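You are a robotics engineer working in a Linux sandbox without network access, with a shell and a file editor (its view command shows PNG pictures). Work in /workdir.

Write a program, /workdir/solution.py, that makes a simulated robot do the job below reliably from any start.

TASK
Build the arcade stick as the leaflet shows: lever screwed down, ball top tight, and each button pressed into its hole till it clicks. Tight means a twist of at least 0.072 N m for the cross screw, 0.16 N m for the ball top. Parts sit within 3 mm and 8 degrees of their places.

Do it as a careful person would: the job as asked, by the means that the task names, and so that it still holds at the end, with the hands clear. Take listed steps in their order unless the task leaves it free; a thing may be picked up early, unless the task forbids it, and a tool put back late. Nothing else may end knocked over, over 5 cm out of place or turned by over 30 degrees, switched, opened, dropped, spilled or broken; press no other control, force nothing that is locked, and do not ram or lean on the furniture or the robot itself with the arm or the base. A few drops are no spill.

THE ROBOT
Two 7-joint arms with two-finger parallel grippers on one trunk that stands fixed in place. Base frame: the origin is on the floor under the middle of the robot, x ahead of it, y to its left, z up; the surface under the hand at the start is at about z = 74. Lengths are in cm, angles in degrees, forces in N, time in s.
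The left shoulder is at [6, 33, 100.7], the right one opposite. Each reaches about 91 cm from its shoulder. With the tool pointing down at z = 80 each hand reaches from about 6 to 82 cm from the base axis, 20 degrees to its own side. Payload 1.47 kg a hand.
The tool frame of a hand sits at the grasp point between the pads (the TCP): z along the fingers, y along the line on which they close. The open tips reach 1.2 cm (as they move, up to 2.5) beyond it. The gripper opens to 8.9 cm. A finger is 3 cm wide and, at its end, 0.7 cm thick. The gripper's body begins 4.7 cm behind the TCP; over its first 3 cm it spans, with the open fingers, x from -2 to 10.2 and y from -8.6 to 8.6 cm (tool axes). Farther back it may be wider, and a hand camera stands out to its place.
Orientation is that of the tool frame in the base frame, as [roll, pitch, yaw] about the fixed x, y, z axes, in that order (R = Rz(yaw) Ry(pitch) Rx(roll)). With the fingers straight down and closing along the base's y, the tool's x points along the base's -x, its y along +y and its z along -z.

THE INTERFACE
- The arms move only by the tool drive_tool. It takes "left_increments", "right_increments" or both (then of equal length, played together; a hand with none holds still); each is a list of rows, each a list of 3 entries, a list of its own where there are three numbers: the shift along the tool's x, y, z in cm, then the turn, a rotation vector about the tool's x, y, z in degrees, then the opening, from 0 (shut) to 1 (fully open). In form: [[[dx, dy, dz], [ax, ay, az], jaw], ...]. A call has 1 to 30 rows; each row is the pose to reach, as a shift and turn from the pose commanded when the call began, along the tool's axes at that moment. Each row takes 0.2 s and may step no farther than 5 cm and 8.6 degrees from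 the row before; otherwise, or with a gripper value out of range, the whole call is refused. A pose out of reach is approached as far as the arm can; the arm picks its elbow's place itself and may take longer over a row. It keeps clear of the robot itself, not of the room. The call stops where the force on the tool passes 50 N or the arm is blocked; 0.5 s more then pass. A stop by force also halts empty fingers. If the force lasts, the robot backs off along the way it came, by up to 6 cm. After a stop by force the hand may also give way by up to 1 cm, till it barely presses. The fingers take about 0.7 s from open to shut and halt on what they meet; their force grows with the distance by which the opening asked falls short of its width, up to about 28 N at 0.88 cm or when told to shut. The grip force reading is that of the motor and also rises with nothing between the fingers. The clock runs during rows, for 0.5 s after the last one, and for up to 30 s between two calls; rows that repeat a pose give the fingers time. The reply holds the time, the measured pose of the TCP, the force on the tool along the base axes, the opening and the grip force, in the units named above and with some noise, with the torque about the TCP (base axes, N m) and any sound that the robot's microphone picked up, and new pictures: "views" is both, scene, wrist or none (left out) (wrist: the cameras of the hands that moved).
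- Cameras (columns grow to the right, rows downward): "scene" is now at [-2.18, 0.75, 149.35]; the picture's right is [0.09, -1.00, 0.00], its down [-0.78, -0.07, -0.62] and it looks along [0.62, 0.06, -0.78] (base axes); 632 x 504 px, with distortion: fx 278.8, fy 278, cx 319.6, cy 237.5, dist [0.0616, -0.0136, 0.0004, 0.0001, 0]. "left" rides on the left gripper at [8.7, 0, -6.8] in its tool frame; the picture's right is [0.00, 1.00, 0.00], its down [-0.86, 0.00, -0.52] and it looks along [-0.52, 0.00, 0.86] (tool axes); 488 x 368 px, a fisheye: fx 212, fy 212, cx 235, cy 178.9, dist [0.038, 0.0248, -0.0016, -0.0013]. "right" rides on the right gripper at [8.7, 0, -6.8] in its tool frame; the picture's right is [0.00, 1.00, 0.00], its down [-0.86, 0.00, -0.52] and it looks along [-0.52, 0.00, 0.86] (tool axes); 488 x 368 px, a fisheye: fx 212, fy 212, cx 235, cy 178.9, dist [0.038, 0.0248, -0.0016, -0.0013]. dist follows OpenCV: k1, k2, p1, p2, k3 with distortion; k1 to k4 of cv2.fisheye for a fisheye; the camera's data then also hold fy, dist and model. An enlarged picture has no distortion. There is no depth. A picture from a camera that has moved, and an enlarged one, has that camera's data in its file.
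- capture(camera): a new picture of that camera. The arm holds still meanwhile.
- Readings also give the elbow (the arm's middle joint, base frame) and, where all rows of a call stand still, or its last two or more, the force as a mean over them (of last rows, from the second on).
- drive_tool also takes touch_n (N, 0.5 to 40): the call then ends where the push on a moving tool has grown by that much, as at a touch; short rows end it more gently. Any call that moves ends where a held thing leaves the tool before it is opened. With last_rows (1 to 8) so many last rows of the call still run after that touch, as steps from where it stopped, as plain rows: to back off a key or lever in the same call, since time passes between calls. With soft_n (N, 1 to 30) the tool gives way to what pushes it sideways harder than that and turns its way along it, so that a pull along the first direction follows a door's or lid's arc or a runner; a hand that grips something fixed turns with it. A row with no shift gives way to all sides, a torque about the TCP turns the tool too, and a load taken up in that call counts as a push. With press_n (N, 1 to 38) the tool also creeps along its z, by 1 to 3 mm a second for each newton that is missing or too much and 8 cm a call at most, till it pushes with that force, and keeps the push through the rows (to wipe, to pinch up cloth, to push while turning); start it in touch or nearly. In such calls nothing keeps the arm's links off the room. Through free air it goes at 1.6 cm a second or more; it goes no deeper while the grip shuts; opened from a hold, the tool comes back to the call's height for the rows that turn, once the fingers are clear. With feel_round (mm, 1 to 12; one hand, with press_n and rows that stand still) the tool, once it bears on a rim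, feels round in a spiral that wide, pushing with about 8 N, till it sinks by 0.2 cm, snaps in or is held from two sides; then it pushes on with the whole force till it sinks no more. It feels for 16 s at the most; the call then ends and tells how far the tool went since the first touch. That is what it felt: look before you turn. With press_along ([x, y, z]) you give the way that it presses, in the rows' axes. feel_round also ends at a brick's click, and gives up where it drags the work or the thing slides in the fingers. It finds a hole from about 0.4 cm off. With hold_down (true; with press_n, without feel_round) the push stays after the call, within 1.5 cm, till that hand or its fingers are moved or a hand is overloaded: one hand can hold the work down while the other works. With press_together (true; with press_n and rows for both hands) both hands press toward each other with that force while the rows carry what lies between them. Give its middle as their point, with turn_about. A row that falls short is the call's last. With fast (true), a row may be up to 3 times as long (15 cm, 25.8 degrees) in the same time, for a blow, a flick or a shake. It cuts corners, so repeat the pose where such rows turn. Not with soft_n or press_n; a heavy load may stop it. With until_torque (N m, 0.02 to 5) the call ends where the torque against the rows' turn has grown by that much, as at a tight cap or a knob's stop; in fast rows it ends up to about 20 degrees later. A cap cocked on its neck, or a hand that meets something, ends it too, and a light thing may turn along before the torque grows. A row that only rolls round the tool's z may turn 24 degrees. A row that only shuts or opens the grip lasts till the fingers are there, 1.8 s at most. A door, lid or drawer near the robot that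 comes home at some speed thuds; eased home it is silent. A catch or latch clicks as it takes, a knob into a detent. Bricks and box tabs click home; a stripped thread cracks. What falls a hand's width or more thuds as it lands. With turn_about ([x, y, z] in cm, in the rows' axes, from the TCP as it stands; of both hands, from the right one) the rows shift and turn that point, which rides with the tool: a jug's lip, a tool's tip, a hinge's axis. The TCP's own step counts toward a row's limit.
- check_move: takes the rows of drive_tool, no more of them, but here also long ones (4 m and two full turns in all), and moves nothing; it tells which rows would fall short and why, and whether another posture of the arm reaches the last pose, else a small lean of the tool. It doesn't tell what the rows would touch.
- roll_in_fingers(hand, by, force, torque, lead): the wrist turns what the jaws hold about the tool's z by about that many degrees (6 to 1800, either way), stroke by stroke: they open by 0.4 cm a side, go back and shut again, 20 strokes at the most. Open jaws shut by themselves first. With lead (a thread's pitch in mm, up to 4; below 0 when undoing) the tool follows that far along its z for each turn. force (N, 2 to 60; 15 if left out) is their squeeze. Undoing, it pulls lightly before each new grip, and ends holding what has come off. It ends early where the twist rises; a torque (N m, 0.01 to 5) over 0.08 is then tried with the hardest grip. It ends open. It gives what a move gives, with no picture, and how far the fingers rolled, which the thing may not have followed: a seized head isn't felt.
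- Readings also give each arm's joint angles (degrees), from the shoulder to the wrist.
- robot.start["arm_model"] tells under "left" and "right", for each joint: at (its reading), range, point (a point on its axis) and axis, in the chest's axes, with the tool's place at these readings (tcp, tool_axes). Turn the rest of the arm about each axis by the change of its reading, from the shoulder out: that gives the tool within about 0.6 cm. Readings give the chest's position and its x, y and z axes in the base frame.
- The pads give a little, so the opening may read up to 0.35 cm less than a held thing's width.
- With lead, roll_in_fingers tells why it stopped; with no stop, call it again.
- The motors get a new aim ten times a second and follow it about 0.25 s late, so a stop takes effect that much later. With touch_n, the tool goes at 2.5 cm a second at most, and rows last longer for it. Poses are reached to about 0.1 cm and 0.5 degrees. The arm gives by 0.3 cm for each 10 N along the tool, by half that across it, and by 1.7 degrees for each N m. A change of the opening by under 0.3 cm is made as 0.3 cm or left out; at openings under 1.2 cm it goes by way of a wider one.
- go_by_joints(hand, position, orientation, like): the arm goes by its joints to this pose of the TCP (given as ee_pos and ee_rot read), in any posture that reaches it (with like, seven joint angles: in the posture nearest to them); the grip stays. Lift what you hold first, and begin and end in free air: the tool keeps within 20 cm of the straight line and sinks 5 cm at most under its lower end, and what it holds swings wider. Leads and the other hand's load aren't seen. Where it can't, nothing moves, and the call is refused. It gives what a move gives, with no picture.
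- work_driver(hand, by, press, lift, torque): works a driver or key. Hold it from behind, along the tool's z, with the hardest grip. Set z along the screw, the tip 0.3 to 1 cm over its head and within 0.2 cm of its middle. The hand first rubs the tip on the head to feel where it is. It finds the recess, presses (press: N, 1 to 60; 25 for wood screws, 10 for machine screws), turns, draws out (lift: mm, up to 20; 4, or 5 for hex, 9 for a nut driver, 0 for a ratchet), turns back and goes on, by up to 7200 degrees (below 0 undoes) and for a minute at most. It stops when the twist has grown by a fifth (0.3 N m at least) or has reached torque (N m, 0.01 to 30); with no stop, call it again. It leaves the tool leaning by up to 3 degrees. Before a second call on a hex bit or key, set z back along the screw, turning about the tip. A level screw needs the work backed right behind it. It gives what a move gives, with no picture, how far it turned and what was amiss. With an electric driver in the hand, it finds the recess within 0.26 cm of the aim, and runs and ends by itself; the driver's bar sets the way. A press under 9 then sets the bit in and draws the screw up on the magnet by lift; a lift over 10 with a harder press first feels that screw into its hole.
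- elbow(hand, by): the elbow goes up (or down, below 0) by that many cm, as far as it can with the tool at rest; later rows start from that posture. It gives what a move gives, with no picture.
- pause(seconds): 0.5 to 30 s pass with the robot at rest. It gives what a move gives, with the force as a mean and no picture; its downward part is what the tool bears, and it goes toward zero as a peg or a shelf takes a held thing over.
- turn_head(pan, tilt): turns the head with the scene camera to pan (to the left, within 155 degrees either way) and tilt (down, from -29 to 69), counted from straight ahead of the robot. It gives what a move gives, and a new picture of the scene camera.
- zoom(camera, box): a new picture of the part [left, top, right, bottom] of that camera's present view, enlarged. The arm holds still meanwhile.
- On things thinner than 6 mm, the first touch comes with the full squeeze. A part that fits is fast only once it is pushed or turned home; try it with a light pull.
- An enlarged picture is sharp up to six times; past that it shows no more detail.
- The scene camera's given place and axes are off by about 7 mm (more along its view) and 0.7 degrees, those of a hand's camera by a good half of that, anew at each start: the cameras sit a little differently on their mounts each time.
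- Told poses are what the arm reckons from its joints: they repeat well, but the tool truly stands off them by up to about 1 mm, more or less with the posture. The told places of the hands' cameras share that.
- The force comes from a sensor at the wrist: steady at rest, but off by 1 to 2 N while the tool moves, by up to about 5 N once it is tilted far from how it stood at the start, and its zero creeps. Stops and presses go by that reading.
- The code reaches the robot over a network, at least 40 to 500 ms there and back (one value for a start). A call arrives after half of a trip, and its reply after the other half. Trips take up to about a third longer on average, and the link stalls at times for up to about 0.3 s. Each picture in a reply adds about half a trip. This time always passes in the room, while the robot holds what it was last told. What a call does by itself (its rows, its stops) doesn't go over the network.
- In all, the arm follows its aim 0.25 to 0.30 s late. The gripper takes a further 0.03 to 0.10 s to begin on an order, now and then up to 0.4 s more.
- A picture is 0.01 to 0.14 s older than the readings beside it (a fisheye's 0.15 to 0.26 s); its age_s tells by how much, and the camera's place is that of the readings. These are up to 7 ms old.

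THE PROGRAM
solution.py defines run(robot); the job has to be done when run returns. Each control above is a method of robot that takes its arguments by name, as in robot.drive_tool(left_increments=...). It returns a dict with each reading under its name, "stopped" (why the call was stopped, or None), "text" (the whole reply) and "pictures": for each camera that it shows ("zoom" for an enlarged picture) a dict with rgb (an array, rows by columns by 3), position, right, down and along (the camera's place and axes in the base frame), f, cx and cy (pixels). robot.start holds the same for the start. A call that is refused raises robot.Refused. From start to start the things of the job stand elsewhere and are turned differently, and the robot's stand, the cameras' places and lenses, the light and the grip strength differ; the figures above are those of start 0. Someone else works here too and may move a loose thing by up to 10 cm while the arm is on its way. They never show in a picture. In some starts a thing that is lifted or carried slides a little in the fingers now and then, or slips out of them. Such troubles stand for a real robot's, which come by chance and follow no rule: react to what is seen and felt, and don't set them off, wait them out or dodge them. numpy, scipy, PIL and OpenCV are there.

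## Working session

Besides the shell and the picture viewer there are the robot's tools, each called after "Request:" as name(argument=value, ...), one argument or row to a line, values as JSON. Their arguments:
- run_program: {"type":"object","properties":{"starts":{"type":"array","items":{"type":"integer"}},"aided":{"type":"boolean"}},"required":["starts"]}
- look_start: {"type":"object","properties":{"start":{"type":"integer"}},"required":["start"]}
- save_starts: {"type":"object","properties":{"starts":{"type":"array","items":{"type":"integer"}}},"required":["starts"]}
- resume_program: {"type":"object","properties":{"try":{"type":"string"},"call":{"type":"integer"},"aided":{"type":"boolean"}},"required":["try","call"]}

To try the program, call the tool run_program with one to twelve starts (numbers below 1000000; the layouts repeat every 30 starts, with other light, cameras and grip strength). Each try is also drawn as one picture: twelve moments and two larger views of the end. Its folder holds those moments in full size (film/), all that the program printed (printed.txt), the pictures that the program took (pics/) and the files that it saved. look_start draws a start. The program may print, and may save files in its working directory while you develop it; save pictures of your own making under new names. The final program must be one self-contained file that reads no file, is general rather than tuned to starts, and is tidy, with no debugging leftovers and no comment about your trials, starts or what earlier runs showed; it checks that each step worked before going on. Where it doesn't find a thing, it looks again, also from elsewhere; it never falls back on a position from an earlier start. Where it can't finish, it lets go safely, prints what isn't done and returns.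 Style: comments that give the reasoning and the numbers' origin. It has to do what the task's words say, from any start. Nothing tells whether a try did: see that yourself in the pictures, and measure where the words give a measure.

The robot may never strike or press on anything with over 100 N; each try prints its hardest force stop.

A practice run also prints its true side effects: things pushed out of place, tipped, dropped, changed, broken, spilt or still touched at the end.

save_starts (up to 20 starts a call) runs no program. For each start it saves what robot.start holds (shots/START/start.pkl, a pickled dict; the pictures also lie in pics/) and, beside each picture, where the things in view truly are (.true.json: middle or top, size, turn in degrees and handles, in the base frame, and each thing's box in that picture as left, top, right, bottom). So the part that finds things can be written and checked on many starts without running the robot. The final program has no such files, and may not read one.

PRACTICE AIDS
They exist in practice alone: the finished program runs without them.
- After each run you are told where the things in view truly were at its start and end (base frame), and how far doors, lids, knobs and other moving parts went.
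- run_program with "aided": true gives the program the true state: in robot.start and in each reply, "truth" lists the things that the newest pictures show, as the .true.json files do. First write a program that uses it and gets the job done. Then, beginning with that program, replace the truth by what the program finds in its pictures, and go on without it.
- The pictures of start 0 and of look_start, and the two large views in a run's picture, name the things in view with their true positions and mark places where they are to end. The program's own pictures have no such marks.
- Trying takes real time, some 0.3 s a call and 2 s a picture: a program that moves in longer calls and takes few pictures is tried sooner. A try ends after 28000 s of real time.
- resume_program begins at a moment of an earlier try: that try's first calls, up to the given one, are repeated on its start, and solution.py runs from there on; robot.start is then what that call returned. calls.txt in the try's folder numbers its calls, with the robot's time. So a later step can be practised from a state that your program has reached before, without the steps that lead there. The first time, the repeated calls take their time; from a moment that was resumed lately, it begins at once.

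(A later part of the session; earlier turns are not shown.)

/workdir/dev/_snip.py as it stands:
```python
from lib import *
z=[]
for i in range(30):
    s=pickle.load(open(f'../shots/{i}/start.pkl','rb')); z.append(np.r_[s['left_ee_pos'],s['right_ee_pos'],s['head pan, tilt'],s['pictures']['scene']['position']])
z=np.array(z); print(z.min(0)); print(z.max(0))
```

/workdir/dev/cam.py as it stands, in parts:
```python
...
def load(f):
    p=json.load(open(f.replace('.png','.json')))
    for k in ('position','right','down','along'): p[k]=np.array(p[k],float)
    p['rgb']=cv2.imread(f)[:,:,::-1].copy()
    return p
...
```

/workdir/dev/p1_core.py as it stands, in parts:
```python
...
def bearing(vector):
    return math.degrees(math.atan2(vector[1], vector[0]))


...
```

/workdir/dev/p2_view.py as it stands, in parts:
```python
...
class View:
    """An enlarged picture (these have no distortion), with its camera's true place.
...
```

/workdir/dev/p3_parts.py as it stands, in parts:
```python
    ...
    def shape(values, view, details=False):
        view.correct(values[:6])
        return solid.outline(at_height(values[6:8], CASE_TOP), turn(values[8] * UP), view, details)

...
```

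```bash
cd /workdir/dev; cat p2_view.py
```

```text
# ---------------------------------------------------------------- pictures

class View:
    """An enlarged picture (these have no distortion), with its camera's true place.

    `error` is how the camera sits on its mount: a turn and a shift along the camera's told axes.
    """

    def __init__(self, picture, error):
        self.rgb = picture['rgb'].astype(np.float32)
        self.told_eye = np.array(picture['position'], float)
        told = np.array([picture['right'], picture['down'], picture['along']], float).T
        self.told_axes = Rotation.from_matrix(told).as_matrix()
        self.f, self.centre = picture['f'], np.array([picture['cx'], picture['cy']])
        self.correct(error)

    def correct(self, error):
        self.axes = self.told_axes @ turn(error[:3])
        self.eye = self.told_eye + self.told_axes @ error[3:]

    def project(self, points):
        local = (points - self.eye) @ self.axes
        return self.centre + self.f * local[..., :2] / np.maximum(local[..., 2:], 1e-3)

    def rays(self, pixels):
        flat = (np.asarray(pixels, float) - self.centre) / self.f
        return unit(np.concatenate([flat, np.ones_like(flat[..., :1])], -1) @ self.axes.T)

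    def on_plane(self, pixels, z):
        rays = self.rays(pixels)
        return self.eye + rays * (z - self.eye[2]) / np.minimum(rays[..., 2:], -1e-3)

    def scale(self, point):
        """Pixels per cm at a point."""
        return self.f / ((point - self.eye) @ self.axes[:, 2])

    def shows(self, pixels, border=2):
        size = np.array(self.rgb.shape[1::-1])
        return ((pixels >= border) & (pixels <= size - 1 - border)).all(-1)

    def colours(self, pixels, image=None):
        """The picture's values at these pixels (an array of any shape), interpolated."""
        image = self.rgb if image is None else image
        grid = pixels.astype(np.float32).reshape(-1, *pixels.shape[-2:])
        values = cv2.remap(image, grid[..., 0], grid[..., 1], cv2.INTER_LINEAR, borderMode=cv2.BORDER_REPLICATE)
        return values.reshape(*pixels.shape[:-1], *image.shape[2:])


class Camera:
    """Takes enlarged pictures of places in the room."""

    def __init__(self, robot, name, hand=None):
        self.robot, self.name, self.hand = robot, name, hand
        self.error = np.zeros(6)
        self.lens = robot.start['pictures'][name]
        self.place = self.lens['position'], np.array([self.lens[k] for k in ('right', 'down', 'along')]).T
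        if hand:
            self.mount = hand.to_tool(self.place[0]), hand.axes.T @ self.place[1]

    def pixels(self, points):
        """Where points lie in the whole, distorted picture."""
        eye, axes = (self.hand.to_base(self.mount[0]), self.hand.axes @ self.mount[1]) if self.hand else self.place
        x, y, z = ((points - eye - axes @ self.error[3:]) @ axes @ turn(self.error[:3])).T
        k, off_axis = self.lens['dist'], np.hypot(x, y) + 1e-9
        if self.lens['model'] == 'fisheye':
            angle = np.arctan2(off_axis, z)
            radius = angle * (1 + sum(k[i] * angle ** (2 * i + 2) for i in range(4)))
        else:
            radius = off_axis / z
            radius = radius * (1 + k[0] * radius ** 2 + k[1] * radius ** 4)
        return np.c_[self.lens['cx'] + self.lens['f'] * radius * x / off_axis,
                     self.lens['cy'] + self.lens['fy'] * radius * y / off_axis]

    def look(self, point, radius):
        """A picture that takes in `radius` round a point."""
        if self.hand:
            # Hand pictures are up to 0.26 s old, so the arm has to have been still for that long.
            self.hand.read(self.robot.pause(seconds=0.5))
        middle, *rim = self.pixels(np.vstack([point, point + radius * np.eye(3)]))
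        size = np.array(self.lens['rgb'].shape[1::-1])
        half = np.clip(np.linalg.norm(rim - middle, axis=1).max(), 28, 130)      # 28 px: six times enlarged
        middle = np.clip(middle, half, size - half)
        reply = self.robot.zoom(camera=self.name, box=np.r_[middle - half, middle + half].tolist())
        view = View(reply['pictures']['zoom'], self.error)
        view.tool = self.hand and (self.hand.position, self.hand.axes, self.hand.width)
        return view


# ---------------------------------------------------------------- fitting outlines to pictures

def circle(centre, radius, axes=np.eye(3), count=36):
    """Points of a circle about the z of `axes`, each with its tangent: an array (count, 2, 3)."""
    angles = (np.arange(count) + 0.5) * 2 * np.pi / count
    out = np.c_[np.cos(angles), np.sin(angles)] @ axes[:, :2].T
    return np.stack([centre + radius * out, np.cross(axes[:, 2], out)], 1)


def segment(start, end, count):
    """Points of a straight edge with their tangents, keeping off the corners."""
    share = np.linspace(0.1, 0.9, count)[:, None]
    return np.stack([start + share * (end - start), np.tile(unit(end - start), (count, 1))], 1)


def rectangle(centre, length, width, axes, count):
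    corners = centre + (np.array([(1, -1), (1, 1), (-1, 1), (-1, -1), (1, -1)]) * [length / 2, width / 2]) @ axes[:, :2].T
    return np.vstack([segment(a, b, count) for a, b in zip(corners[:-1], corners[1:])])


def edge_normals(view, outline):
    """Pixels of an outline, and the normals that point out of it (seen from above, if it is level)."""
    pixels = view.project(outline[:, 0])
    along = unit(view.project(outline[:, 0] + 0.01 * outline[:, 1]) - pixels)
    return pixels, np.c_[-along[:, 1], along[:, 0]]


def find_edges(view, outline, reach, rising=0):
    """For each point of an outline, the picture's best edge within `reach` pixels across it.

    `rising` is 1 where the picture must get lighter along the normal, -1 darker, 0 if either may be.
    Returns the edges' pixels, the normals, and the edges' strengths (grey levels per pixel).
    """
    pixels, normals = edge_normals(view, outline)
    reach = int(math.ceil(reach))
    across = np.arange(-reach - 4, reach + 5)
    spots = pixels[:, None] + across[:, None] * normals[:, None]
    along = normals[:, None, ::-1] * [1.5, -1.5]
    profile = np.mean([view.colours(spots + k * along) for k in (-1, 0, 1)], 0)
    slope = ndimage.gaussian_filter1d(profile, 1.2, axis=1, order=1, mode='nearest')
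    rising = np.broadcast_to(rising, len(outline))[:, None]
    strength = np.where(rising == 0, np.sqrt((slope ** 2).mean(2)), rising * slope.mean(2))
    peak = (strength >= np.roll(strength, 1, 1)) & (strength > np.roll(strength, -1, 1)) & (np.abs(across) <= reach)
    # The root keeps a strong edge nearby from outbidding a fair one in the right place.
    merit = np.where(peak, np.sqrt(np.maximum(strength, 0)) * np.exp(-(across / (reach + 1.0)) ** 2), 0)
    best, rows = np.clip(merit.argmax(1), 1, len(across) - 2), np.arange(len(outline))
    before, at, after = (strength[rows, best + k] for k in (-1, 0, 1))
    offset = across[best] + np.clip((after - before) / (4 * at - 2 * before - 2 * after + 1e-6), -1, 1)
    found = pixels + offset[:, None] * normals
    return found, normals, np.where((merit.max(1) > 0) & view.shows(found, 4), at, 0)


EDGE_FLOOR = 1.2    # grey levels per pixel; the grain of the pictures stays under this


def fit(views, shape, guess, spread, reaches):
    """Moves a shape's parameters till its outline lies on the edges in the views.

    shape(parameters, view) gives the outline; with details=True also which of its points can be seen
    and how the picture changes across them. `spread` is how far each parameter may lie from the
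    guess, `reaches` how far (in cm) edges are sought in each round. Returns the parameters and the
    share of the visible outline that lies within a pixel and a half of an edge.
    """
    guess, spread = np.array(guess, float), np.array(spread, float)
    now = guess.copy()
    for reach in (*reaches, None):
        targets, visible = [], 0
        for view in views:
            outline, seen, rising = shape(now, view, details=True)
            seen = seen & view.shows(view.project(outline[:, 0]), 5)
            pixels = 2 if reach is None else max(2.5, reach * view.scale(outline[:, 0].mean(0)))
            found, normals, strength = find_edges(view, outline, pixels, rising)
            keep = seen & (strength > EDGE_FLOOR)
            visible += seen.sum()
            targets.append((view, keep, found[keep], normals[keep], np.minimum(1, strength[keep] / 4),
                            np.full(keep.sum(), max(0.7, pixels / 4))))

        def misses(parameters):
            return np.concatenate([((view.project(shape(parameters, view)[keep, 0]) - found) * normals).sum(1)
                                   for view, keep, found, normals, _, _ in targets])

        if reach is None:
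            return now, float((np.abs(misses(now)) < 1.5).sum() / max(visible, 1))
        trust, usual = (np.concatenate([target[k] for target in targets]) for k in (4, 5))
        miss = misses(now)
        slopes = np.array([(misses(now + step) - miss) / 1e-3 for step in np.diag(spread * 1e-3)]).T
        change = np.zeros(len(now))
        for _ in range(6):
            # Neighbouring points share their errors, so four of them count as one.
            weight = trust / usual ** 2 / (1 + ((miss + slopes @ change) / usual) ** 2) / 4
            change = -np.linalg.solve((slopes.T * weight) @ slopes + np.eye(len(now)),
                                      (slopes.T * weight) @ miss + (now - guess) / spread)
        now = now + change * spread


def meets_box(starts, rays, low, high):
    """Which rays, from their starts on, pass through an axis-aligned box."""
    ends = (np.array([low, high], float)[:, None] - starts) / np.where(np.abs(rays) < 1e-9, 1e-9, rays)
    return np.maximum(ends.min(0).max(1), 0) < ends.max(0).min(1)


def meets_cylinder(starts, rays, bottom, top, radius):
    """Which rays, from their starts on, pass through a cylinder about z."""
    ends = (np.array([[bottom], [top]]) - starts[:, 2]) / np.where(np.abs(rays[:, 2]) < 1e-9, 1e-9, rays[:, 2])
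    speed = (rays[:, :2] ** 2).sum(1) + 1e-12
    nearest = -(starts[:, :2] * rays[:, :2]).sum(1) / speed
    inside = nearest ** 2 - ((starts[:, :2] ** 2).sum(1) - radius ** 2) / speed
    half = np.sqrt(np.maximum(inside, 0))
    return (inside > 0) & (np.maximum(np.maximum(ends.min(0), nearest - half), 0) < np.minimum(ends.max(0), nearest + half))


def behind_hand(view, points):
    """Which points the camera's own fingers and gripper hide."""
    if not view.tool:
        return np.zeros(len(points), bool)
    position, axes, width = view.tool
    starts, rays = (points - position) @ axes, (view.eye - points) @ axes
    pad, tip = width / 2, tip_reach(width)
    hidden = meets_box(starts, rays, (-2.3, -5.3, -20), (2.3, 5.3, -4.5))
    for side in ([1, 1, 1], [1, -1, 1]):
        for low, high in (((-1.6, pad - 0.03, tip - 4.6), (1.6, pad + 0.8, tip + 0.1)),           # pad
                          ((-0.9, pad, tip - 5.5), (0.9, pad + 1.35, tip - 0.75)),                # rib
                          ((-1.8, pad - 0.25, tip - 10), (1.8, pad + 4.5, tip - 4.4))):           # knuckles
            hidden |= meets_box(starts * side, rays * side, low, high)
    return hidden


class Solid:
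    """A part made of cylinders about its z (bottom, top, radius) and boxes (low, high corner).

    `rims` (height, radius) and the cylinders' sides make its outline, along with any `lines`.
    """

    def __init__(self, cylinders=(), rims=(), boxes=(), lines=np.zeros((0, 2, 3)), rising=0):
        self.cylinders, self.boxes, self.rising = cylinders, boxes, rising
        self.lines = np.vstack([lines] + [circle(z * UP, r, count=int(np.clip(30 * r, 20, 40))) for z, r in rims])

    def outline(self, origin, axes, view, details=False):
        eye = (view.eye - origin) @ axes
        lines = [self.lines]
        for bottom, top, radius in self.cylinders:
            aside = math.degrees(math.acos(min(1, radius / (math.hypot(eye[0], eye[1]) + 1e-9))))
            for side in (-aside, aside):
                foot = radius * heading(bearing(eye) + side)
                lines.append(segment(foot + bottom * UP, foot + top * UP, int(np.clip(5 * (top - bottom) / radius, 2, 12))))
        local = np.vstack(lines)
        outline = local @ axes.T
        outline[:, 0] += origin
        if not details:
            return outline
        starts, slack = local[:, 0], 0.015      # so that no face hides its own edges
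        hidden = behind_hand(view, outline[:, 0])
        for bottom, top, radius in self.cylinders:
            hidden |= meets_cylinder(starts, eye - starts, bottom + slack, top - slack, radius - slack)
        for low, high in self.boxes:
            hidden |= meets_box(starts, eye - starts, np.add(low, slack), np.subtract(high, slack))
        return outline, ~hidden, self.rising


EDGE_WAYS = 12


def edge_maps(view, blur):
    """For each of twelve directions, how clearly the picture has an edge across it (0 to 1)."""
    # Logarithms make an edge count as much in the shade as in the light.
    smooth = cv2.GaussianBlur(np.log(view.rgb + 25), (0, 0), blur)
    dx, dy = (cv2.Sobel(smooth, cv2.CV_32F, *order, ksize=3) * (blur + 1) / 8 for order in ((1, 0), (0, 1)))
    xx, xy, yy = (dx * dx).mean(2), (dx * dy).mean(2), (dy * dy).mean(2)
    slopes = [np.sqrt(np.maximum(c * c * xx + 2 * c * s * xy + s * s * yy, 0))
              for c, s, _ in (heading(180 * k / EDGE_WAYS).tolist() for k in range(EDGE_WAYS))]
    # The slope along the edge counts against it, so that mere clutter scores low.
    return np.array([np.maximum(slope - 1.5 * along, 0) / (slope + 0.03)
                     for slope, along in zip(slopes, np.roll(slopes, EDGE_WAYS // 2, 0))])


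def search(view, solid, poses, span, grain, directions=np.eye(3)[:2]):
    """Tries a solid in each pose (origin, axes), shifted by up to `span` along two directions.

    Returns (score, origin, axes) for each pose, best first. `grain` is the shifts' step in cm.
    """
    scale = view.scale(poses[0][0])
    maps = np.pad(edge_maps(view, max(1.0, 0.8 * grain * scale)), ((0, 0), (1, 1), (1, 1)))
    steps = np.arange(-round(span / grain), round(span / grain) + 1) * grain
    shifts = np.stack(np.meshgrid(steps, steps), -1).reshape(-1, 2)
    found = []
    for origin, axes in poses:
        outline, seen, _ = solid.outline(origin, axes, view, details=True)
        if seen.sum() < 12:
            continue
        pixels, normals = edge_normals(view, outline[seen])
        way = np.round(np.arctan2(normals[:, 1], normals[:, 0]) * EDGE_WAYS / np.pi).astype(int) % EDGE_WAYS
        moves = np.array([(view.project(outline[seen, 0] + 0.1 * d) - pixels) / 0.1 for d in directions])
        spots = (pixels + np.tensordot(shifts, moves, 1) + 1.5).astype(np.int32)
        scores = maps[way, spots[..., 1].clip(0, maps.shape[1] - 1), spots[..., 0].clip(0, maps.shape[2] - 1)].mean(1)
        found.append((float(scores.max()), origin + shifts[scores.argmax()] @ directions, axes))
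    return sorted(found, key=lambda item: -item[0])


def settle(views, solid, origin, axes, shifts, turns, reaches):
    """Fits a solid's pose. It may move by about each of `shifts` and turn by about each of `turns`.

    Returns the origin, the axes and the share of the outline that was found.
    """
    shifts, turns = np.reshape(shifts, (-1, 3)), np.reshape(turns, (-1, 3))

    def pose(amounts):
        return origin + amounts[:len(shifts)] @ shifts, turn(amounts[len(shifts):] @ turns) @ axes

    count = len(shifts) + len(turns)
    amounts, share = fit(views, lambda amounts, view, details=False: solid.outline(*pose(amounts), view, details),
                         np.zeros(count), np.ones(count), reaches)
    return (*pose(amounts), share)
```

```bash
cd /workdir/dev; cat p3_parts.py; cat t_truth.py; cat lib.py r.sh mk.sh blob.sh lay.py
```

```text
# ---------------------------------------------------------------- the parts
# All sizes were measured by fitting these outlines to close pictures from several sides.

# The case's frame lies in the middle of its top, with x from the lever's end to the buttons' end.
CASE_TOP = TABLE + 5.2
CASE_LENGTH, CASE_WIDTH = 29.0, 18.0
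SQUARE_HOLE, SQUARE_SIDE = np.array([-8.0, 0, 0]), 3.48
SCREW_HOLES = [SQUARE_HOLE + [0, 3.4, 0], SQUARE_HOLE - [0, 3.4, 0]]
# The buttons in the leaflet's order (steps 6 to 8), each with its hole's place and radius.
BUTTON_HOLES = {name: (np.array([x, y, 0.0]), radius) for name, x, y, radius in (
    ('white', 3.2, 6.4, 1.2), ('grey', 7.7, 6.4, 1.2),
    ('red', 2.0, 0.4, 1.5), ('yellow', 6.0, 1.6, 1.5), ('green', 10.2, 1.6, 1.5),
    ('blue', 1.4, -4.0, 1.5), ('orange', 5.6, -2.8, 1.5), ('pink', 9.8, -2.8, 1.5))}


def case_solid(filled=()):
    """The case's top: the cream disc, and the dark holes that aren't `filled` yet."""
    disc = circle(np.array([-7.7, -0.05, 0]), 5.6, count=48)
    holes = [circle(place, radius, count=20) for name, (place, radius) in BUTTON_HOLES.items() if name not in filled]
    if 'lever' not in filled:
        holes += [rectangle(SQUARE_HOLE, SQUARE_SIDE, SQUARE_SIDE, np.eye(3), 8)]
        holes += [circle(place, 0.25, count=10) for place in SCREW_HOLES]
    lines = np.vstack([disc] + holes)
    return Solid(lines=lines, rising=np.where(np.arange(len(lines)) < len(disc), -1, 1))


# The lever's frame lies under its foot, with y along the plate.
PLATE_TOP, PLATE_WIDTH, PLATE_LENGTH = 3.25, 4.4, 8.8
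LEVER_HEIGHT = 7.4
LEVER = Solid([(PLATE_TOP, 3.45, 0.9), (3.45, 6.35, 0.45), (6.35, LEVER_HEIGHT, 0.3)], [(3.45, 0.9), (6.35, 0.45)],
              [((-2.2, -4.4, 3.0), (2.2, 4.4, PLATE_TOP))],
              np.vstack([rectangle(PLATE_TOP * UP, PLATE_WIDTH, PLATE_LENGTH, np.eye(3), 14)]
                        + [circle(np.array([0, y, PLATE_TOP]), 0.3, count=12) for y in (-3.4, 3.4)]))

# A screw's frame lies under its head, with z from the tip to the head. Lying, it rests on the head's
# rim and on its tip, 80 degrees from upright.
SCREW_LENGTH, HEAD_RADIUS, HEAD_HEIGHT = 1.4, 0.455, 0.3
SCREW = Solid([(-1.3, 0, 0.23), (0, HEAD_HEIGHT, HEAD_RADIUS)],
              [(-1.3, 0.235), (0, HEAD_RADIUS), (HEAD_HEIGHT, HEAD_RADIUS), (0.42, 0.35)])


def lying_screw(place, towards_head):
    return at_height(place, TABLE + 0.45), turn(towards_head * UP) @ turn([0, 80, 0])


def calibrate(hand, camera, origin, axes):
    """Finds how a hand's camera sits on its mount, from pictures of the case with the hand turned.

    The case stays put, so whatever makes it seem to move is the mount's error. Returns the case's
    pose as this arm reckons it.
    """
    shoulder, solid, views = hand.arm.shoulder, case_solid(), []
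    outward, distance = bearing(origin - shoulder), level_gap(origin, shoulder)
    for facing, height, lean in ((-140, 16, 0), (-70, 16, 0), (0, 16, 0), (0, 11, 25), (70, 16, 0), (140, 16, 0), (140, 10, 0)):
        # Beyond 60 cm the hand stays nearer and tips outward, so that it can turn and still see the case.
        back = max(distance - 60, 0)
        position = origin + height * UP - back * heading(outward) - 0.2 * lean * heading(outward)
        tool = turn(-1.8 * back * heading(outward + 90)) @ tool_axes(outward + facing, lean)
        if hand.travel(position, tool):
            views.append(camera.look(origin, 14))
    if len(views) < 4:
        raise Failed(f'the {hand.name} hand cannot look at the case from enough sides')
    found = [search(view, solid, [(origin, turn(a * UP) @ axes) for a in range(-6, 7, 2)], 3, 0.15)[0] for view in views]
    origin = np.median([place for _, place, _ in found], 0)
    yaw = bearing(np.mean([turned[:, 0] for _, _, turned in found], 0))

    def shape(values, view, details=False):
        view.correct(values[:6])
        return solid.outline(at_height(values[6:8], CASE_TOP), turn(values[8] * UP), view, details)

    # The mount is off by about 0.4 degrees and 0.4 cm, by the robot's description.
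    values, share = fit(views, shape, np.r_[np.zeros(6), origin[:2], yaw], [0.5] * 3 + [0.4] * 3 + [1, 1, 2],
                        (1.0, 0.7, 0.4, 0.3, 0.2, 0.1))
    if share < 0.5:
        raise Failed(f'the {hand.name} camera could not be matched to the case')
    camera.error = values[:6]
    return at_height(values[6:8], CASE_TOP), turn(values[8] * UP)


# The driver's frame lies at its tip, which stands 0.6 above the table in the block.
DRIVER_TIP, DRIVER_LENGTH, DRIVER_SIDE = TABLE + 0.6, 22.0, 4.2
DRIVER_TOP = Solid(lines=np.vstack(
    [rectangle(21.65 * UP, 4.12, 4.12, np.eye(3), 10)]
    + [segment(turn(a * UP) @ [0.12, y, 22.05], turn(a * UP) @ [0.6, y, 22.05], 4)       # its white cross
       for a in (0, 90, 180, 270) for y in (-0.12, 0.12)]))


# The washer's frame lies in the middle of its upper face; on its peg that is 3 above the table.
WASHER_RADIUS, WASHER_TOP = 1.9, TABLE + 3.0
WASHER = Solid(lines=circle(np.zeros(3), WASHER_RADIUS, count=48), rising=1)


BALL_RADIUS = 1.74


class Ball:
    """The ball top's outline: that of a sphere about its frame's origin."""

    @staticmethod
    def outline(origin, axes, view, details=False):
        distance = np.linalg.norm(view.eye - origin)
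        toward = (view.eye - origin) / distance
        across = unit(np.cross(view.axes[:, 1], toward))
        outline = circle(origin + toward * BALL_RADIUS ** 2 / distance,
                         BALL_RADIUS * math.sqrt(1 - (BALL_RADIUS / distance) ** 2),
                         np.array([across, np.cross(toward, across), toward]).T, 48)
        return (outline, ~behind_hand(view, outline[:, 0]), 0) if details else outline


# A button's frame lies under its foot. Its flange is 0.19 wider than its body, its cap 0.22 narrower.
FLANGE_BOTTOM, FLANGE_TOP, BUTTON_HEIGHT = 2.45, 2.8, 3.14


def button_solid(radius):
    flange, cap = radius + 0.185, radius - 0.21
    return Solid([(0.25, FLANGE_BOTTOM, radius), (FLANGE_BOTTOM, FLANGE_TOP, flange), (FLANGE_TOP, BUTTON_HEIGHT, cap)],
                 [(0.25, radius), (FLANGE_BOTTOM, flange), (FLANGE_TOP, flange), (BUTTON_HEIGHT, cap)])

# ---- dev helpers (truth)
import pickle
np.set_printoptions(precision=2,suppress=True,linewidth=170)
TRUTH={}
def note(reply):
    t=reply.get('truth') or []
    t=t['things'] if isinstance(t,dict) else t
    sc=[x for x in t if x['name']=='cross screw']
    for x in t:
        if x['name']!='cross screw': TRUTH[x['name']]=x
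    if sc: TRUTH['screws']=sc
    return reply
def tpos(n): return np.array(TRUTH[n]['centre'],float)
def truth_room(room):
    for n,x in TRUTH.items():
        if n=='screws' or 'size' not in x: continue
        room[n]=[Block(x['centre'],x['foot_top_z'][1],x['size'][0],x['size'][1],x['yaw'])]
    if 'joystick lever' in TRUTH:
        x=TRUTH['joystick lever']; room['joystick lever']=[Block(x['centre'],x['foot_top_z'][1]-4.2,4.4,8.8,x['yaw']),Block(x['centre'],x['foot_top_z'][1],radius=0.6)]
def proj(pic,P):
    d=np.array(P,float)-pic['position']; x,y,z=d@pic['right'],d@pic['down'],d@pic['along']
    if pic.get('model')=='fisheye':
        r=math.hypot(x,y); th=math.atan2(r,z); k=pic['dist']
        td=th*(1+k[0]*th**2+k[1]*th**4+k[2]*th**6+k[3]*th**8)
        return np.array([pic['cx']+pic['f']*td*x/r,pic['cy']+pic['fy']*td*y/r])
    return np.array([pic['cx']+pic['f']*x/z,pic['cy']+pic['f']*y/z])
def tz(robot,cam,P,half):
    pic=robot.capture(camera=cam)['pictures'][cam]
    u=proj(pic,P); H,W=pic['rgb'].shape[:2]
    return note(robot.zoom(camera=cam,box=[float(max(0,u[0]-half)),float(max(0,u[1]-half)),float(min(W,u[0]+half)),float(min(H,u[1]+half))]))
def show(h,tag):
    extra=[l for l in h.reply['text'].split('\n') if not any(l.startswith(k) for k in('clock','left_','right_','chest','head pan','left joints','right joints'))]
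    print(tag,h.position,'w',h.width,'F',h.force,'T',h.torque,' | '.join(extra)[:330])
def tr(n):
    if n=='screws': return print('  truth',[(x['centre'],x['tilt']) for x in TRUTH[n]])
    for x in (TRUTH[n] if n=='screws' else [TRUTH[n]]): print('  truth',n,x['centre'],'yaw',x.get('yaw'),'tilt',x.get('tilt'))
import base64
def wire(robot):
    """note truth of every zoom; keep the pictures"""
    z=robot.zoom
    def zoom(**k):
        r=note(z(**k)); zoom.last=r; return r
    robot.zoom=zoom
def mark(view,solid,o,A,name):
    im=np.ascontiguousarray(view.rgb.astype(np.uint8)[:,:,::-1])
    out,seen,_=solid.outline(o,A,view,True)
    for p in view.project(out[seen,0]):
        if np.abs(p).max()<5000: cv2.circle(im,tuple(np.round(p*16).astype(int)),12,(0,255,0),-1,cv2.LINE_AA,4)
    pickle.dump((view.__dict__,o,A,dict(TRUTH)),open(f'v{getattr(mark,"n",0)+1:02d}_{name}.pkl','wb'))
    mark.n=getattr(mark,'n',0)+1
    cv2.imwrite(f'm{mark.n:02d}_{name}.png',im)
LEV=np.diag([1.,1,0])[:2]
def revive(robot,blob):
    st=pickle.loads(base64.b64decode(blob)); TRUTH.update(st['TRUTH'])
    now=robot.pause(seconds=0.5)
    robot.start={**now,**st['start'],'pictures':st['lens']}
    room=Room(); L=Hand(robot,'left',room); R=Hand(robot,'right',room); wire(robot); truth_room(room)
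    for h in (L,R): h.opening=h.width
    cam=Camera(robot,'left',L); cam.mount=st['mount']; cam.error=st['err']
    return st,room,L,R,cam
def must(ok):
    if not ok: raise Failed('no way')
import pickle, sys, glob, os
_src=''.join(open('/workdir/dev/'+f).read() for f in sorted(os.listdir('/workdir/dev')) if f[0]=='p' and f[1].isdigit() and f.endswith('.py'))
exec(compile(_src,'parts','exec'))
from mont import mont
np.set_printoptions(precision=3,suppress=True,linewidth=170)
def draw(view,outline,seen=None,im=None,col=(0,255,0)):
    im=np.ascontiguousarray(view.rgb.astype(np.uint8)[:,:,::-1]) if im is None else im
    u=view.project(outline[:,0] if outline.ndim==3 else outline)
    for k,p in enumerate(u):
        if np.abs(p).max()<5000 and (seen is None or seen[k]): cv2.circle(im,tuple(np.round(p*16).astype(int)),12,col,-1,cv2.LINE_AA,4)
    return im
def loadview(f):
    d,*rest=pickle.load(open(f,'rb')); v=View.__new__(View); v.__dict__.update(d); return (v,*rest)
#!/bin/bash
# run a snippet from stdin with lib loaded
cd /workdir/dev; (echo "from lib import *"; cat) > _snip.py; python3 _snip.py
#!/bin/bash
cd /workdir/dev; cat "$@" > /workdir/solution.py; python3 -m py_compile /workdir/solution.py && echo ok
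#!/bin/bash
echo "BLOB='$(base64 -w0 $1)'" > /workdir/dev/t_blob.py
import json, numpy as np
def layout(i):
    T={}
    for c in ['scene','left','right']:
        for x in json.load(open(f'/workdir/shots/{i}/pics/000_{c}.true.json'))['things']: T[x['name']]=x
    return T
```

```bash
cd /workdir/dev; cat t6.py; cat t4.py; cat t3.py; cat t5.py
```

```text
DATA=[]
def run(robot):
    room=Room(); L=Hand(robot,'left',room); R=Hand(robot,'right',room); note(robot.start); wire(robot)
    cams={h.name:Camera(robot,h.name,h) for h in (L,R)}; S=Camera(robot,'scene'); SC=[]
    room['unknown']=[Block((50,0),97,60,160),Block((100,0),101,40,160)]
    def snap(tag,h,P,rad):
        v=(cams[h.name] if h else S).look(np.array(P,float),rad)
        d=dict(v.__dict__); d['rgb']=d['rgb'].astype(np.uint8); DATA.append((tag,h and h.name,d))
        for s in TRUTH.get('screws',[]):
            if not any(level_gap(s['centre'],o['centre'])<.5 for o in SC): SC.append(s)
        return v
    must(R.rest()); must(L.rest())
    snap('scene',None,(60,0,76),58); snap('leaflet',None,(90,8,86),30)
    for h in (R,L):
        for x,y in ((42,42),(68,42),(68,14),(42,14)):
            eye=np.array([x,y*h.arm.side,114.]); T=tool_axes(bearing(eye-h.arm.shoulder),15)
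            must(h.travel(eye-T@[8.7,0,-6.8],T)); n=len(SC); snap('wide',h,at_height(eye,74),20)
            for s in SC[n:]: snap('narrow',h,s['centre'],3)
        must(h.rest())
    room.pop('unknown'); truth_room(room); c=TRUTH['arcade stick case']; ERR={}
    for h in (R,L):
        cam=cams[h.name]; look=cam.look
        def spy(p,r):
            v=look(p,r); d=dict(v.__dict__); d['rgb']=d['rgb'].astype(np.uint8); DATA.append(('cal',h.name,d)); return v
        cam.look=spy
        try: ERR[h.name]=(calibrate(h,cam,at_height(c['centre'],79.2)+[.5,-.5,0],turn((c['yaw']+2)*UP)),cam.error)
        except Failed as e: print(e)
        cam.look=look
        for s in SC:
            P=np.array(s['centre'])
            if (P[1]>0)==(h is L):
                for f,lean,up in ((0,25,7),(40,30,7),(-40,30,7),(0,35,12),(0,35,18)):
                    T=tool_axes(bearing(P-h.arm.shoulder)+f,lean); p=P+up*UP-T@[0,0,2]
                    if h.plan(p,T) is not None: h.travel(p,T); snap('screw',h,P,1.8); break
        must(h.rest())
    pickle.dump((DATA,TRUTH,SC,ERR),open('data.pkl','wb'))
def held_screw(L,cam,hd):
    v=cam.look(L.to_base(hd+[0,0,.5]),1.5); head=L.to_base(hd)
    poses=[(head-.15*A[:,2],A) for A in L.axes@turn([[0,180-a,0] for a in range(-20,44,3)])]
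    r=search(v,SCREW,poses,.15,.025,L.axes.T[:2]); print([(round(s,2),round(math.degrees(math.atan2(*(A[:,2]@L.axes*[1,1,-1])[[0,2]])))) for s,_,A in r[:4]])
    O,A=r[0][1:]; ray=unit(head-v.eye)
    O,A,q=settle([v],SCREW,O,A,[.1*L.axes[:,1],.1*np.cross(ray,L.axes[:,1]),.03*ray],[4*L.axes[:,1],1*L.axes[:,0]],(.06,.04,.03)); mark(v,SCREW,O,A,'held')
    print('held',L.to_tool(O+.15*A[:,2]),A[:,2]@L.axes,'tilt',math.degrees(math.acos(A[2,2])),q,O-.48*A[:,2]); tr('screws')
    return L.to_tool(O),L.axes.T@A
def run(robot):
    st,room,L,R,cam=revive(robot,BLOB); C,CA=st['C'],st['CA']; L.opening=0
    hd=np.array([-1.12,0.03,2.05])
    o,OA=held_screw(L,cam,hd); phi=math.degrees(math.atan2(OA[0,2],-OA[2,2])); tip=o-1.4*OA[:,2]
    H=C+CA@SCREW_HOLES[0]+.25*UP; T=tool_axes(-10,phi)
    must(L.travel(H+3*UP-T@tip,T))
    v=cam.look(H,5.5); P,A,q=settle([v],LEVER,C+CA@SQUARE_HOLE-3*UP,CA,np.diag([.1,.1,.05]),[UP],(.15,.1,.06)); mark(v,LEVER,P,A,'lever'); print(P-C-CA@SQUARE_HOLE,turn_of(A@CA.T),q)
    L.move(H+.5*UP-T@tip,T); v=cam.look(H,1.5)
    ring=Solid(lines=circle(np.zeros(3),.3,count=24),rising=1)
    H2,_,q=settle([v],ring,H,np.eye(3),LEV*.1,[],(.12,.08,.04)); mark(v,ring,H2,np.eye(3),'hole'); print('hole',H2-H,q)
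    o,OA=held_screw(L,cam,hd); tip=o-1.4*OA[:,2]
    L.move(H2+.2*UP-T@tip,T); print('tip',L.to_base(tip)-H2)
    L.move(H2-1.0*UP-T@tip,T,step=.1,touch_n=4); show(L,'down'); print('tip',L.to_base(tip)-H2)
    held_screw(L,cam,hd)
    L.set_opening(1.8); L.shift(4*UP); v=cam.look(H,2); tr('screws'); mark(v,SCREW,H,np.eye(3),'stand')
def run(robot):
    room=Room(); L=Hand(robot,'left',room); R=Hand(robot,'right',room); note(robot.start); wire(robot)
    cam=Camera(robot,'left',L); S=Camera(robot,'scene'); truth_room(room)
    R.rest(); L.rest()
    for P in ((58,22,76),(58,-22,76),(60,5,74),(60,25,74)): S.look(np.array(P,float),25 if P[2]>75 else 10)
    truth_room(room); tr('screws')
    c=TRUTH['arcade stick case']
    C,CA=calibrate(L,cam,at_height(c['centre'],79.2),turn(c['yaw']*UP)); print('cal',cam.error,C,bearing(CA[:,0]),c['centre'],c['yaw'])
    lv=TRUTH['joystick lever']; P=at_height(lv['centre'],74); A=turn(lv['yaw']*UP)
    out=bearing(P-L.arm.shoulder)
    def grip(P,A,f): return P+(3.0-0.25+tip_reach(4.4))*UP, tool_axes(bearing(A[:,1])+f)
    f=0 if abs(wrap(bearing(A[:,1])-out))<90 else 180
    L.set_opening(5.8)
    p,T=grip(P,A,f); print(L.travel(p+6.5*UP,T))
    v=cam.look(P+4*UP,5.5); P,A,q=settle([v],LEVER,P,A,[[.3,0,0],[0,.3,0],[0,0,.03]],[3*UP],(.3,.2,.1,.06)); print('lever',P,bearing(A[:,0]),q); mark(v,LEVER,P,A,'lever')
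    p,T=grip(P,A,f); L.move(p+6.5*UP,T); L.move(p,T,touch_n=6); show(L,'down'); L.set_opening(0); show(L,'grip')
    o,OA=L.to_tool(P),L.axes.T@A
    L.shift(4*UP); v=cam.look(L.to_base(o)+4*UP,5.5)
    P,A,q=settle([v],LEVER,L.to_base(o),L.axes@OA,(L.axes*[.2,.1,.1]).T,(L.axes*[1,3,1]).T,(.3,.2,.1,.06)); mark(v,LEVER,P,A,'held')
    print('in hand',L.to_tool(P)-o,turn_of(L.axes.T@A@OA.T),q); o,OA=L.to_tool(P),L.axes.T@A; tr('joystick lever')
    room.pop('joystick lever'); L.load=np.array([[*(o+OA@[0,y,z]),r] for y,z,r in ((0,1.5,2.6),(3,3,2.2),(-3,3,2.2))])
    H=C+CA@SQUARE_HOLE; out=bearing(H-L.arm.shoulder)
    GA=min((CA,CA@turn(180*UP)),key=lambda G:abs(wrap(bearing((G@OA.T)[:,0])-out)))
    T=GA@OA.T; print(L.travel(H+2.5*UP-T@o,T)); L.move(H+1*UP-T@o,T)
    v=cam.look(H+3*UP,8); C2,CA2,q=settle([v],case_solid(),C,CA,np.diag([.2,.2,.05]),[UP],(.3,.2,.1)); print('case',C2-C,turn_of(CA2@CA.T),q); mark(v,case_solid(),C2,CA2,'case')
    print('foot err',L.to_base(o)-H, turn_of(L.axes@OA@GA.T))
    L.move(H+.3*UP-T@o,T); print('foot err',L.to_base(o)-H)
    L.move(H-3*UP-T@o,T,step=0.4,touch_n=5); show(L,'in'); print('foot',L.to_base(o)-H)
    L.set_opening(5.6); L.load=NOTHING; L.shift(7*UP); v=cam.look(H+UP,6); tr('joystick lever'); tr('arcade stick case')
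    P,A,q=settle([v],LEVER,H-3*UP,GA,np.diag([.2,.2,.2]),[2*UP],(.3,.2,.1,.06)); mark(v,LEVER,P,A,'seated'); print('seated',P-H,turn_of(A@GA.T),q)
    pickle.dump(dict(start={k:v for k,v in robot.start.items() if k in('arm_model','chest position')},err=cam.error,C=C,CA=CA,TRUTH=TRUTH,lens={k:{a:(b if a!='rgb' else np.zeros(b.shape[:2]+(0,))) for a,b in p.items()} for k,p in robot.start['pictures'].items()},mount=cam.mount),open('state.pkl','wb'))
def run(robot):
    st,room,L,R,cam=revive(robot,BLOB); C,CA=st['C'],st['CA']; o=st['o']; L.opening=0
    S=C+CA@SQUARE_HOLE
    for k in range(3):
        r=L.read(robot.roll_in_fingers(hand='left',by=1800,force=15,torque=0.25,lead=1.0)); show(L,f't={r["clock"]}'); cam.look(L.to_base(o),2.4); print(TRUTH['ball top'])
        if r['stopped']: break
    L.opening=5; L.shift(5*UP); room.pop('ball top'); room['joystick lever']=[Block(S,86.5,radius=1.8)]; room.pop('dust washer')
    for n in ('pink','orange'):
        hole,rad=BUTTON_HOLES[n]; B=button_solid(rad-.04); P=at_height(tpos(n+' push button'),74); L.set_opening(4.6)
        T=tool_axes(bearing(P-L.arm.shoulder)-(0 if n=='pink' else 0),20 if n=='pink' else 35); G=np.array([0,0,2.5-.45]); G=G+np.array([-.6,0,0]); F=2.62*UP
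        must(L.travel(P+F+4*UP-T@G,T)); v=cam.look(P+2*UP,2.8)
        P,_,q=settle([v],B,P,np.eye(3),np.diag([.3,.3,.03]),[],(.4,.2,.1,.05)); mark(v,B,P,np.eye(3),n); print(P,q)
        L.move(P+F+3*UP-T@G,T); L.move(P+F-T@G,T,touch_n=5); L.set_opening(0); show(L,'grip'); o=L.to_tool(P); OA=L.axes.T
        L.shift(3*UP); v=cam.look(L.to_base(o)+2*UP,2.8); tr(n+' push button')
        P,A,q=settle([v],B,L.to_base(o),L.axes@OA,np.diag([.1,.1,.05]),[4*L.axes[:,1]],(.2,.1,.05)); mark(v,B,P,A,n); print(L.to_tool(P)-o,turn_of(A),q); o=L.to_tool(P); OA=L.axes.T@A
        room.pop(n+' push button'); L.load=np.array([[*(o+1.5*OA[:,2]),1.9]])
        H=C+CA@hole; T=turn(-15*UP)@A.T@L.axes; must(L.travel(H+3*UP-T@o,T)); v=cam.look(H,9)
        C2,CA2,q=settle([v],case_solid(['lever']),C,CA,np.diag([.2,.2,.05]),[UP],(.3,.2,.1)); print('case',C2-C,turn_of(CA2@CA.T),q); mark(v,case_solid(['lever']),C2,CA2,'case'); H=C2+CA2@hole
        L.move(H+.4*UP-T@o,T); L.move(H-2.45*UP-T@o,T,step=.3,touch_n=5); show(L,f'in {L.to_base(o)-H}'); cam.look(H,3); tr(n+' push button')
        L.set_opening(4.2); L.load=NOTHING; L.shift(4*UP); v=cam.look(H,3); tr(n+' push button'); mark(v,B,H-2.45*UP,np.eye(3),n)
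        L.set_opening(0); T=tool_axes(bearing(T[:,0])); G=np.array([0,0,2.47]); L.move(H+3.6*UP-T@G,T); L.move(H+.3*UP-T@G,T,step=.3,touch_n=3); show(L,f'touch {L.to_base(G)-H}')
        for f in (6,12,18,24,30,36):
            L.hold(6,press_n=f); show(L,f'{f} {L.to_base(G)-H}')
            if 'click' in L.reply['text']: break
        L.shift(4*UP); L.set_opening(4); v=cam.look(H,3); print(TRUTH[n+' push button']); mark(v,B,H-2.45*UP,np.eye(3),n)
```

View /workdir/start0/pics/000_scene.png

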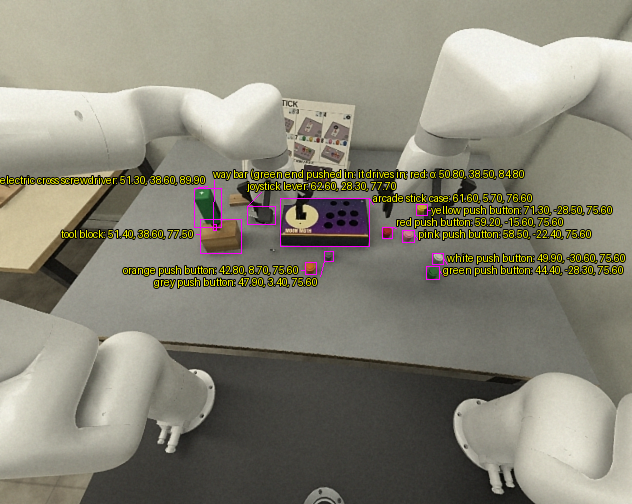

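```bash
cd /workdir/dev; ls ../runs/023_start30 ../runs/023_start30/pics | head -70; ./r.sh <<'E'
for s in range(30,36):
    D,T,SC,ERR=pickle.load(open(f'/workdir/runs/023_start{s}/data.pkl','rb'))
    c=T['arcade stick case']
    print(s,c['centre'],c['yaw'],[ (t,sum(1 for d in D if d[0]==t)) for t in ('wide','narrow','cal','screw')],[x['centre'] for x in SC])
    for h,((C,CA),e) in ERR.items(): print('   ',h,C-c['centre'],round(bearing(CA[:,0])-c['yaw'],2),e)
print(T.keys())
for k,v in T.items(): print(k,v)
E
```

```text
../runs/023_start30:
calls.txt
data.pkl
film
film.png
pics
printed.txt
solution.py

../runs/023_start30/pics:
000_left.json
000_left.png
000_right.json
000_right.png
000_scene.json
000_scene.png
006_zoom.json
006_zoom.png
007_zoom.json
007_zoom.png
010_zoom.json
010_zoom.png
014_zoom.json
014_zoom.png
018_zoom.json
018_zoom.png
020_zoom.json
020_zoom.png
024_zoom.json
024_zoom.png
029_zoom.json
029_zoom.png
033_zoom.json
033_zoom.png
036_zoom.json
036_zoom.png
040_zoom.json
040_zoom.png
047_zoom.json
047_zoom.png
051_zoom.json
051_zoom.png
054_zoom.json
054_zoom.png
058_zoom.json
058_zoom.png
062_zoom.json
062_zoom.png
066_zoom.json
066_zoom.png
069_zoom.json
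069_zoom.png
078_zoom.json
078_zoom.png
081_zoom.json
081_zoom.png
085_zoom.json
085_zoom.png
089_zoom.json
089_zoom.png
093_zoom.json
093_zoom.png
096_zoom.json
096_zoom.png
100_zoom.json
100_zoom.png
104_zoom.json
104_zoom.png
107_zoom.json
107_zoom.png
30 [61.6, 5.7, 76.6] -86.0 [('wide', 8), ('narrow', 1), ('cal', 14), ('screw', 2)] [[49.5, 22.0, 74.3], [74.9, 9.6, 74.3]]
    right [0.019 0.185 2.6  ] -0.44 [-0.123  0.408  0.201 -0.133  0.017  0.203]
    left [-0.049  0.13   2.6  ] -0.34 [ 0.069  0.008  0.038  0.005  0.219 -0.355]
31 [48.1, 11.7, 76.6] -100.0 [('wide', 8), ('narrow', 0), ('cal', 14), ('screw', 2)] [[62.9, 0.7, 74.3], [63.6, 26.7, 74.3]]
    right [-0.014  0.091  2.6  ] -1.37 [-0.018 -0.563  0.954  0.697  0.14  -0.261]
    left [-0.055  0.12   2.6  ] 0.76 [ 0.023  0.441 -0.866  0.152  0.23   0.401]
32 [62.3, 7.8, 76.6] -89.0 [('wide', 8), ('narrow', 0), ('cal', 13), ('screw', 2)] [[71.8, 30.7, 74.3], [54.9, 26.9, 74.4]]
    right [-0.01  0.25  2.6 ] 0.25 [-0.009  0.096  0.11  -0.011  0.076 -0.441]
    left [0.008 0.173 2.6  ] 0.02 [-0.278  0.105  0.058 -0.162  0.087 -0.089]
33 [62.5, 3.0, 76.6] -90.0 [('wide', 8), ('narrow', 0), ('cal', 14), ('screw', 2)] [[74.3, 24.9, 74.4], [77.8, 24.4, 74.4]]
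    right [0.083 0.099 2.6  ] -0.4 [ 0.048 -0.162  0.024  0.096 -0.148  0.326]
    left [0.052 0.184 2.6  ] -0.06 [-0.128 -0.272 -0.468 -0.016 -0.301 -0.065]
34 [53.5, -11.8, 76.6] 176.0 [('wide', 8), ('narrow', 0), ('cal', 14), ('screw', 2)] [[79.9, 28.9, 74.3], [60.4, 5.9, 74.4]]
    right [0.197 0.09  2.6  ] -0.18 [-0.256 -0.484  0.053 -0.026  0.109  0.147]
    left [ 0.198 -0.053  2.6  ] -0.44 [-0.066  0.186  0.046  0.326  0.134  0.132]
35 [59.4, -6.0, 76.6] -151.0 [('wide', 8), ('narrow', 1), ('cal', 14), ('screw', 2)] [[76.3, 30.7, 74.3], [73.7, 33.9, 74.4]]
    right [ 0.129 -0.015  2.6  ] 0.14 [-0.126 -0.045  0.184  0.    -0.134  0.297]
    left [0.117 0.093 2.6  ] 0.11 [ 0.268 -0.064  0.381 -0.112 -0.208  0.398]
dict_keys(['arcade stick case', 'joystick lever', 'dust washer', 'ball top', 'pink push button', 'white push button', 'green push button', 'blue push button', 'red push button', 'grey push button', 'orange push button', 'yellow push button', 'electric cross screwdriver', 'way bar (green end pushed in: it drives in; red: o', 'electric cross screwdriver shaft', 'tool block', 'screws', 'arcade stick leaflet', 'screw holder'])
arcade stick case {'name': 'arcade stick case', 'centre': [59.4, -6.0, 76.6], 'size': [29.0, 18.0, 5.2], 'yaw': -151.0, 'tilt': 0, 'foot_top_z': [74.0, 79.2]}
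joystick lever {'name': 'joystick lever', 'centre': [56.5, 14.2, 77.7], 'size': [4.4, 8.8, 7.4], 'yaw': 73.0, 'tilt': 0, 'foot_top_z': [74.0, 81.4]}
dust washer {'name': 'dust washer', 'centre': [68.0, 21.6, 76.9], 'size': [3.8, 3.8, 0.2], 'yaw': -88.0, 'tilt': 0, 'foot_top_z': [76.8, 77.0]}
ball top {'name': 'ball top', 'centre': [77.8, 23.8, 75.7], 'size': [3.5, 3.4, 3.4], 'yaw': -177.0, 'tilt': 0, 'foot_top_z': [74.0, 77.4]}
pink push button {'name': 'pink push button', 'centre': [67.5, -25.1, 75.6], 'size': [3.3, 3.3, 3.1], 'yaw': 39.0, 'tilt': 0, 'foot_top_z': [74.0, 77.1]}
white push button {'name': 'white push button', 'centre': [59.2, -52.4, 75.6], 'size': [2.7, 2.7, 3.1], 'yaw': 49.0, 'tilt': 0, 'foot_top_z': [74.0, 77.1]}
green push button {'name': 'green push button', 'centre': [46.2, -36.6, 75.6], 'size': [3.3, 3.3, 3.1], 'yaw': 58.0, 'tilt': 0, 'foot_top_z': [74.0, 77.1]}
blue push button {'name': 'blue push button', 'centre': [88.9, -34.8, 75.6], 'size': [3.3, 3.3, 3.1], 'yaw': 129.0, 'tilt': 0, 'foot_top_z': [74.0, 77.1]}
red push button {'name': 'red push button', 'centre': [60.6, -36.2, 75.6], 'size': [3.3, 3.3, 3.1], 'yaw': -14.0, 'tilt': 0, 'foot_top_z': [74.0, 77.1]}
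grey push button {'name': 'grey push button', 'centre': [81.1, -35.9, 75.6], 'size': [2.7, 2.7, 3.1], 'yaw': -39.0, 'tilt': 0, 'foot_top_z': [74.0, 77.1]}
orange push button {'name': 'orange push button', 'centre': [57.8, -29.2, 75.6], 'size': [3.3, 3.3, 3.1], 'yaw': -70.0, 'tilt': 0, 'foot_top_z': [74.0, 77.1]}
yellow push button {'name': 'yellow push button', 'centre': [72.3, -33.3, 75.6], 'size': [3.3, 3.3, 3.1], 'yaw': -12.0, 'tilt': 0, 'foot_top_z': [74.0, 77.1]}
electric cross screwdriver {'name': 'electric cross screwdriver', 'centre': [56.8, 28.6, 89.9], 'size': [4.2, 4.2, 13.4], 'yaw': -116.0, 'tilt': 0, 'foot_top_z': [83.2, 96.6]}
way bar (green end pushed in: it drives in; red: o {'name': 'way bar (green end pushed in: it drives in; red: o', 'centre': [56.4, 28.8, 84.8], 'moves': 'slides', 'axis': [-0.9, 0.44, -0.01], 'now': 0.5, 'shut_open': [-0.5, 0.5]}
electric cross screwdriver shaft {'name': 'electric cross screwdriver shaft', 'centre': [56.8, 28.6, 79.5], 'moves': 'turns', 'axis': [-0.01, 0.0, 1.0], 'pivot': [56.9, 28.5, 74.6], 'now': -0.0, 'shut_open': [0.0, 360.0]}
tool block {'name': 'tool block', 'centre': [56.9, 28.5, 77.5], 'size': [10.5, 7.0, 7.0], 'yaw': -116.0, 'tilt': 0, 'foot_top_z': [74.0, 81.0]}
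screws [{'name': 'cross screw', 'centre': [73.7, 33.9, 74.4], 'size': [0.9, 0.9, 1.8], 'yaw': -100.0, 'tilt': 79, 'foot_top_z': [73.7, 75.0]}]
arcade stick leaflet {'name': 'arcade stick leaflet', 'centre': [90.3, -4.3, 87.3], 'size': [42.0, 19.3, 26.5], 'yaw': -93.0, 'tilt': 0, 'foot_top_z': [74.0, 100.5]}
screw holder {'name': 'screw holder', 'centre': [68.0, 20.2, 75.6], 'size': [16.0, 5.0, 3.3], 'yaw': -88.0, 'tilt': 0, 'foot_top_z': [74.0, 77.3]}
```

```bash
cd /workdir/dev; cat mont.py; cat >> lib.py <<'E'
def mkview(d):
    v=View.__new__(View); v.__dict__.update(d); v.rgb=v.rgb.astype(np.float32); return v
def bgr(v): return np.ascontiguousarray(np.clip(v.rgb,0,255).astype(np.uint8)[:,:,::-1])
def grid(ims,cols,h,out):
    ims=[cv2.resize(i,(round(i.shape[1]*h/i.shape[0]),h),interpolation=cv2.INTER_AREA) for i in ims]
    w=max(i.shape[1] for i in ims); rows=-(-len(ims)//cols); o=np.zeros((rows*h,cols*w,3),np.uint8)
    for k,i in enumerate(ims): o[k//cols*h:k//cols*h+h,k%cols*w:k%cols*w+i.shape[1]]=i
    cv2.imwrite(out,o)
E
./r.sh <<'E'
D,T,SC,ERR=pickle.load(open(f'/workdir/runs/023_start34/data.pkl','rb'))
V=[mkview(d) for t,h,d in D if t in('wide','scene','leaflet')]
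print([(v.rgb.shape,round(v.f)) for v in V])
grid([bgr(v) for v in V],4,480,'/tmp/a.png')
E
```

```text
import sys, cv2, numpy as np
def mont(files,out,cols=3,h=None,label=True):
    ims=[cv2.imread(f) if isinstance(f,str) else f for f in files]
    H=h or max(i.shape[0] for i in ims)
    if h: ims=[cv2.resize(i,(int(i.shape[1]*H/i.shape[0]),H),interpolation=cv2.INTER_AREA if i.shape[0]>H else cv2.INTER_CUBIC) for i in ims]
    W=max(i.shape[1] for i in ims)
    rows=(len(ims)+cols-1)//cols
    M=np.zeros((rows*H,cols*W,3),np.uint8)
    for k,i in enumerate(ims):
        i=i.copy()
        if label and isinstance(files[k],str): cv2.putText(i,'/'.join(files[k].split('/')[-3::2])[-28:],(3,12),0,0.4,(0,255,255),1)
        M[k//cols*H:k//cols*H+i.shape[0],k%cols*W:k%cols*W+i.shape[1]]=i
    cv2.imwrite(out,M)
if __name__=='__main__':
    a=sys.argv[1:]
    mont(a[3:],a[0],int(a[1]),int(a[2]) or None)
[((504, 632, 3), 516), ((504, 632, 3), 791), ((488, 488, 3), 388), ((488, 488, 3), 386), ((488, 488, 3), 382), ((488, 488, 3), 385), ((488, 488, 3), 385), ((488, 488, 3), 386), ((488, 488, 3), 386), ((488, 488, 3), 385)]
```

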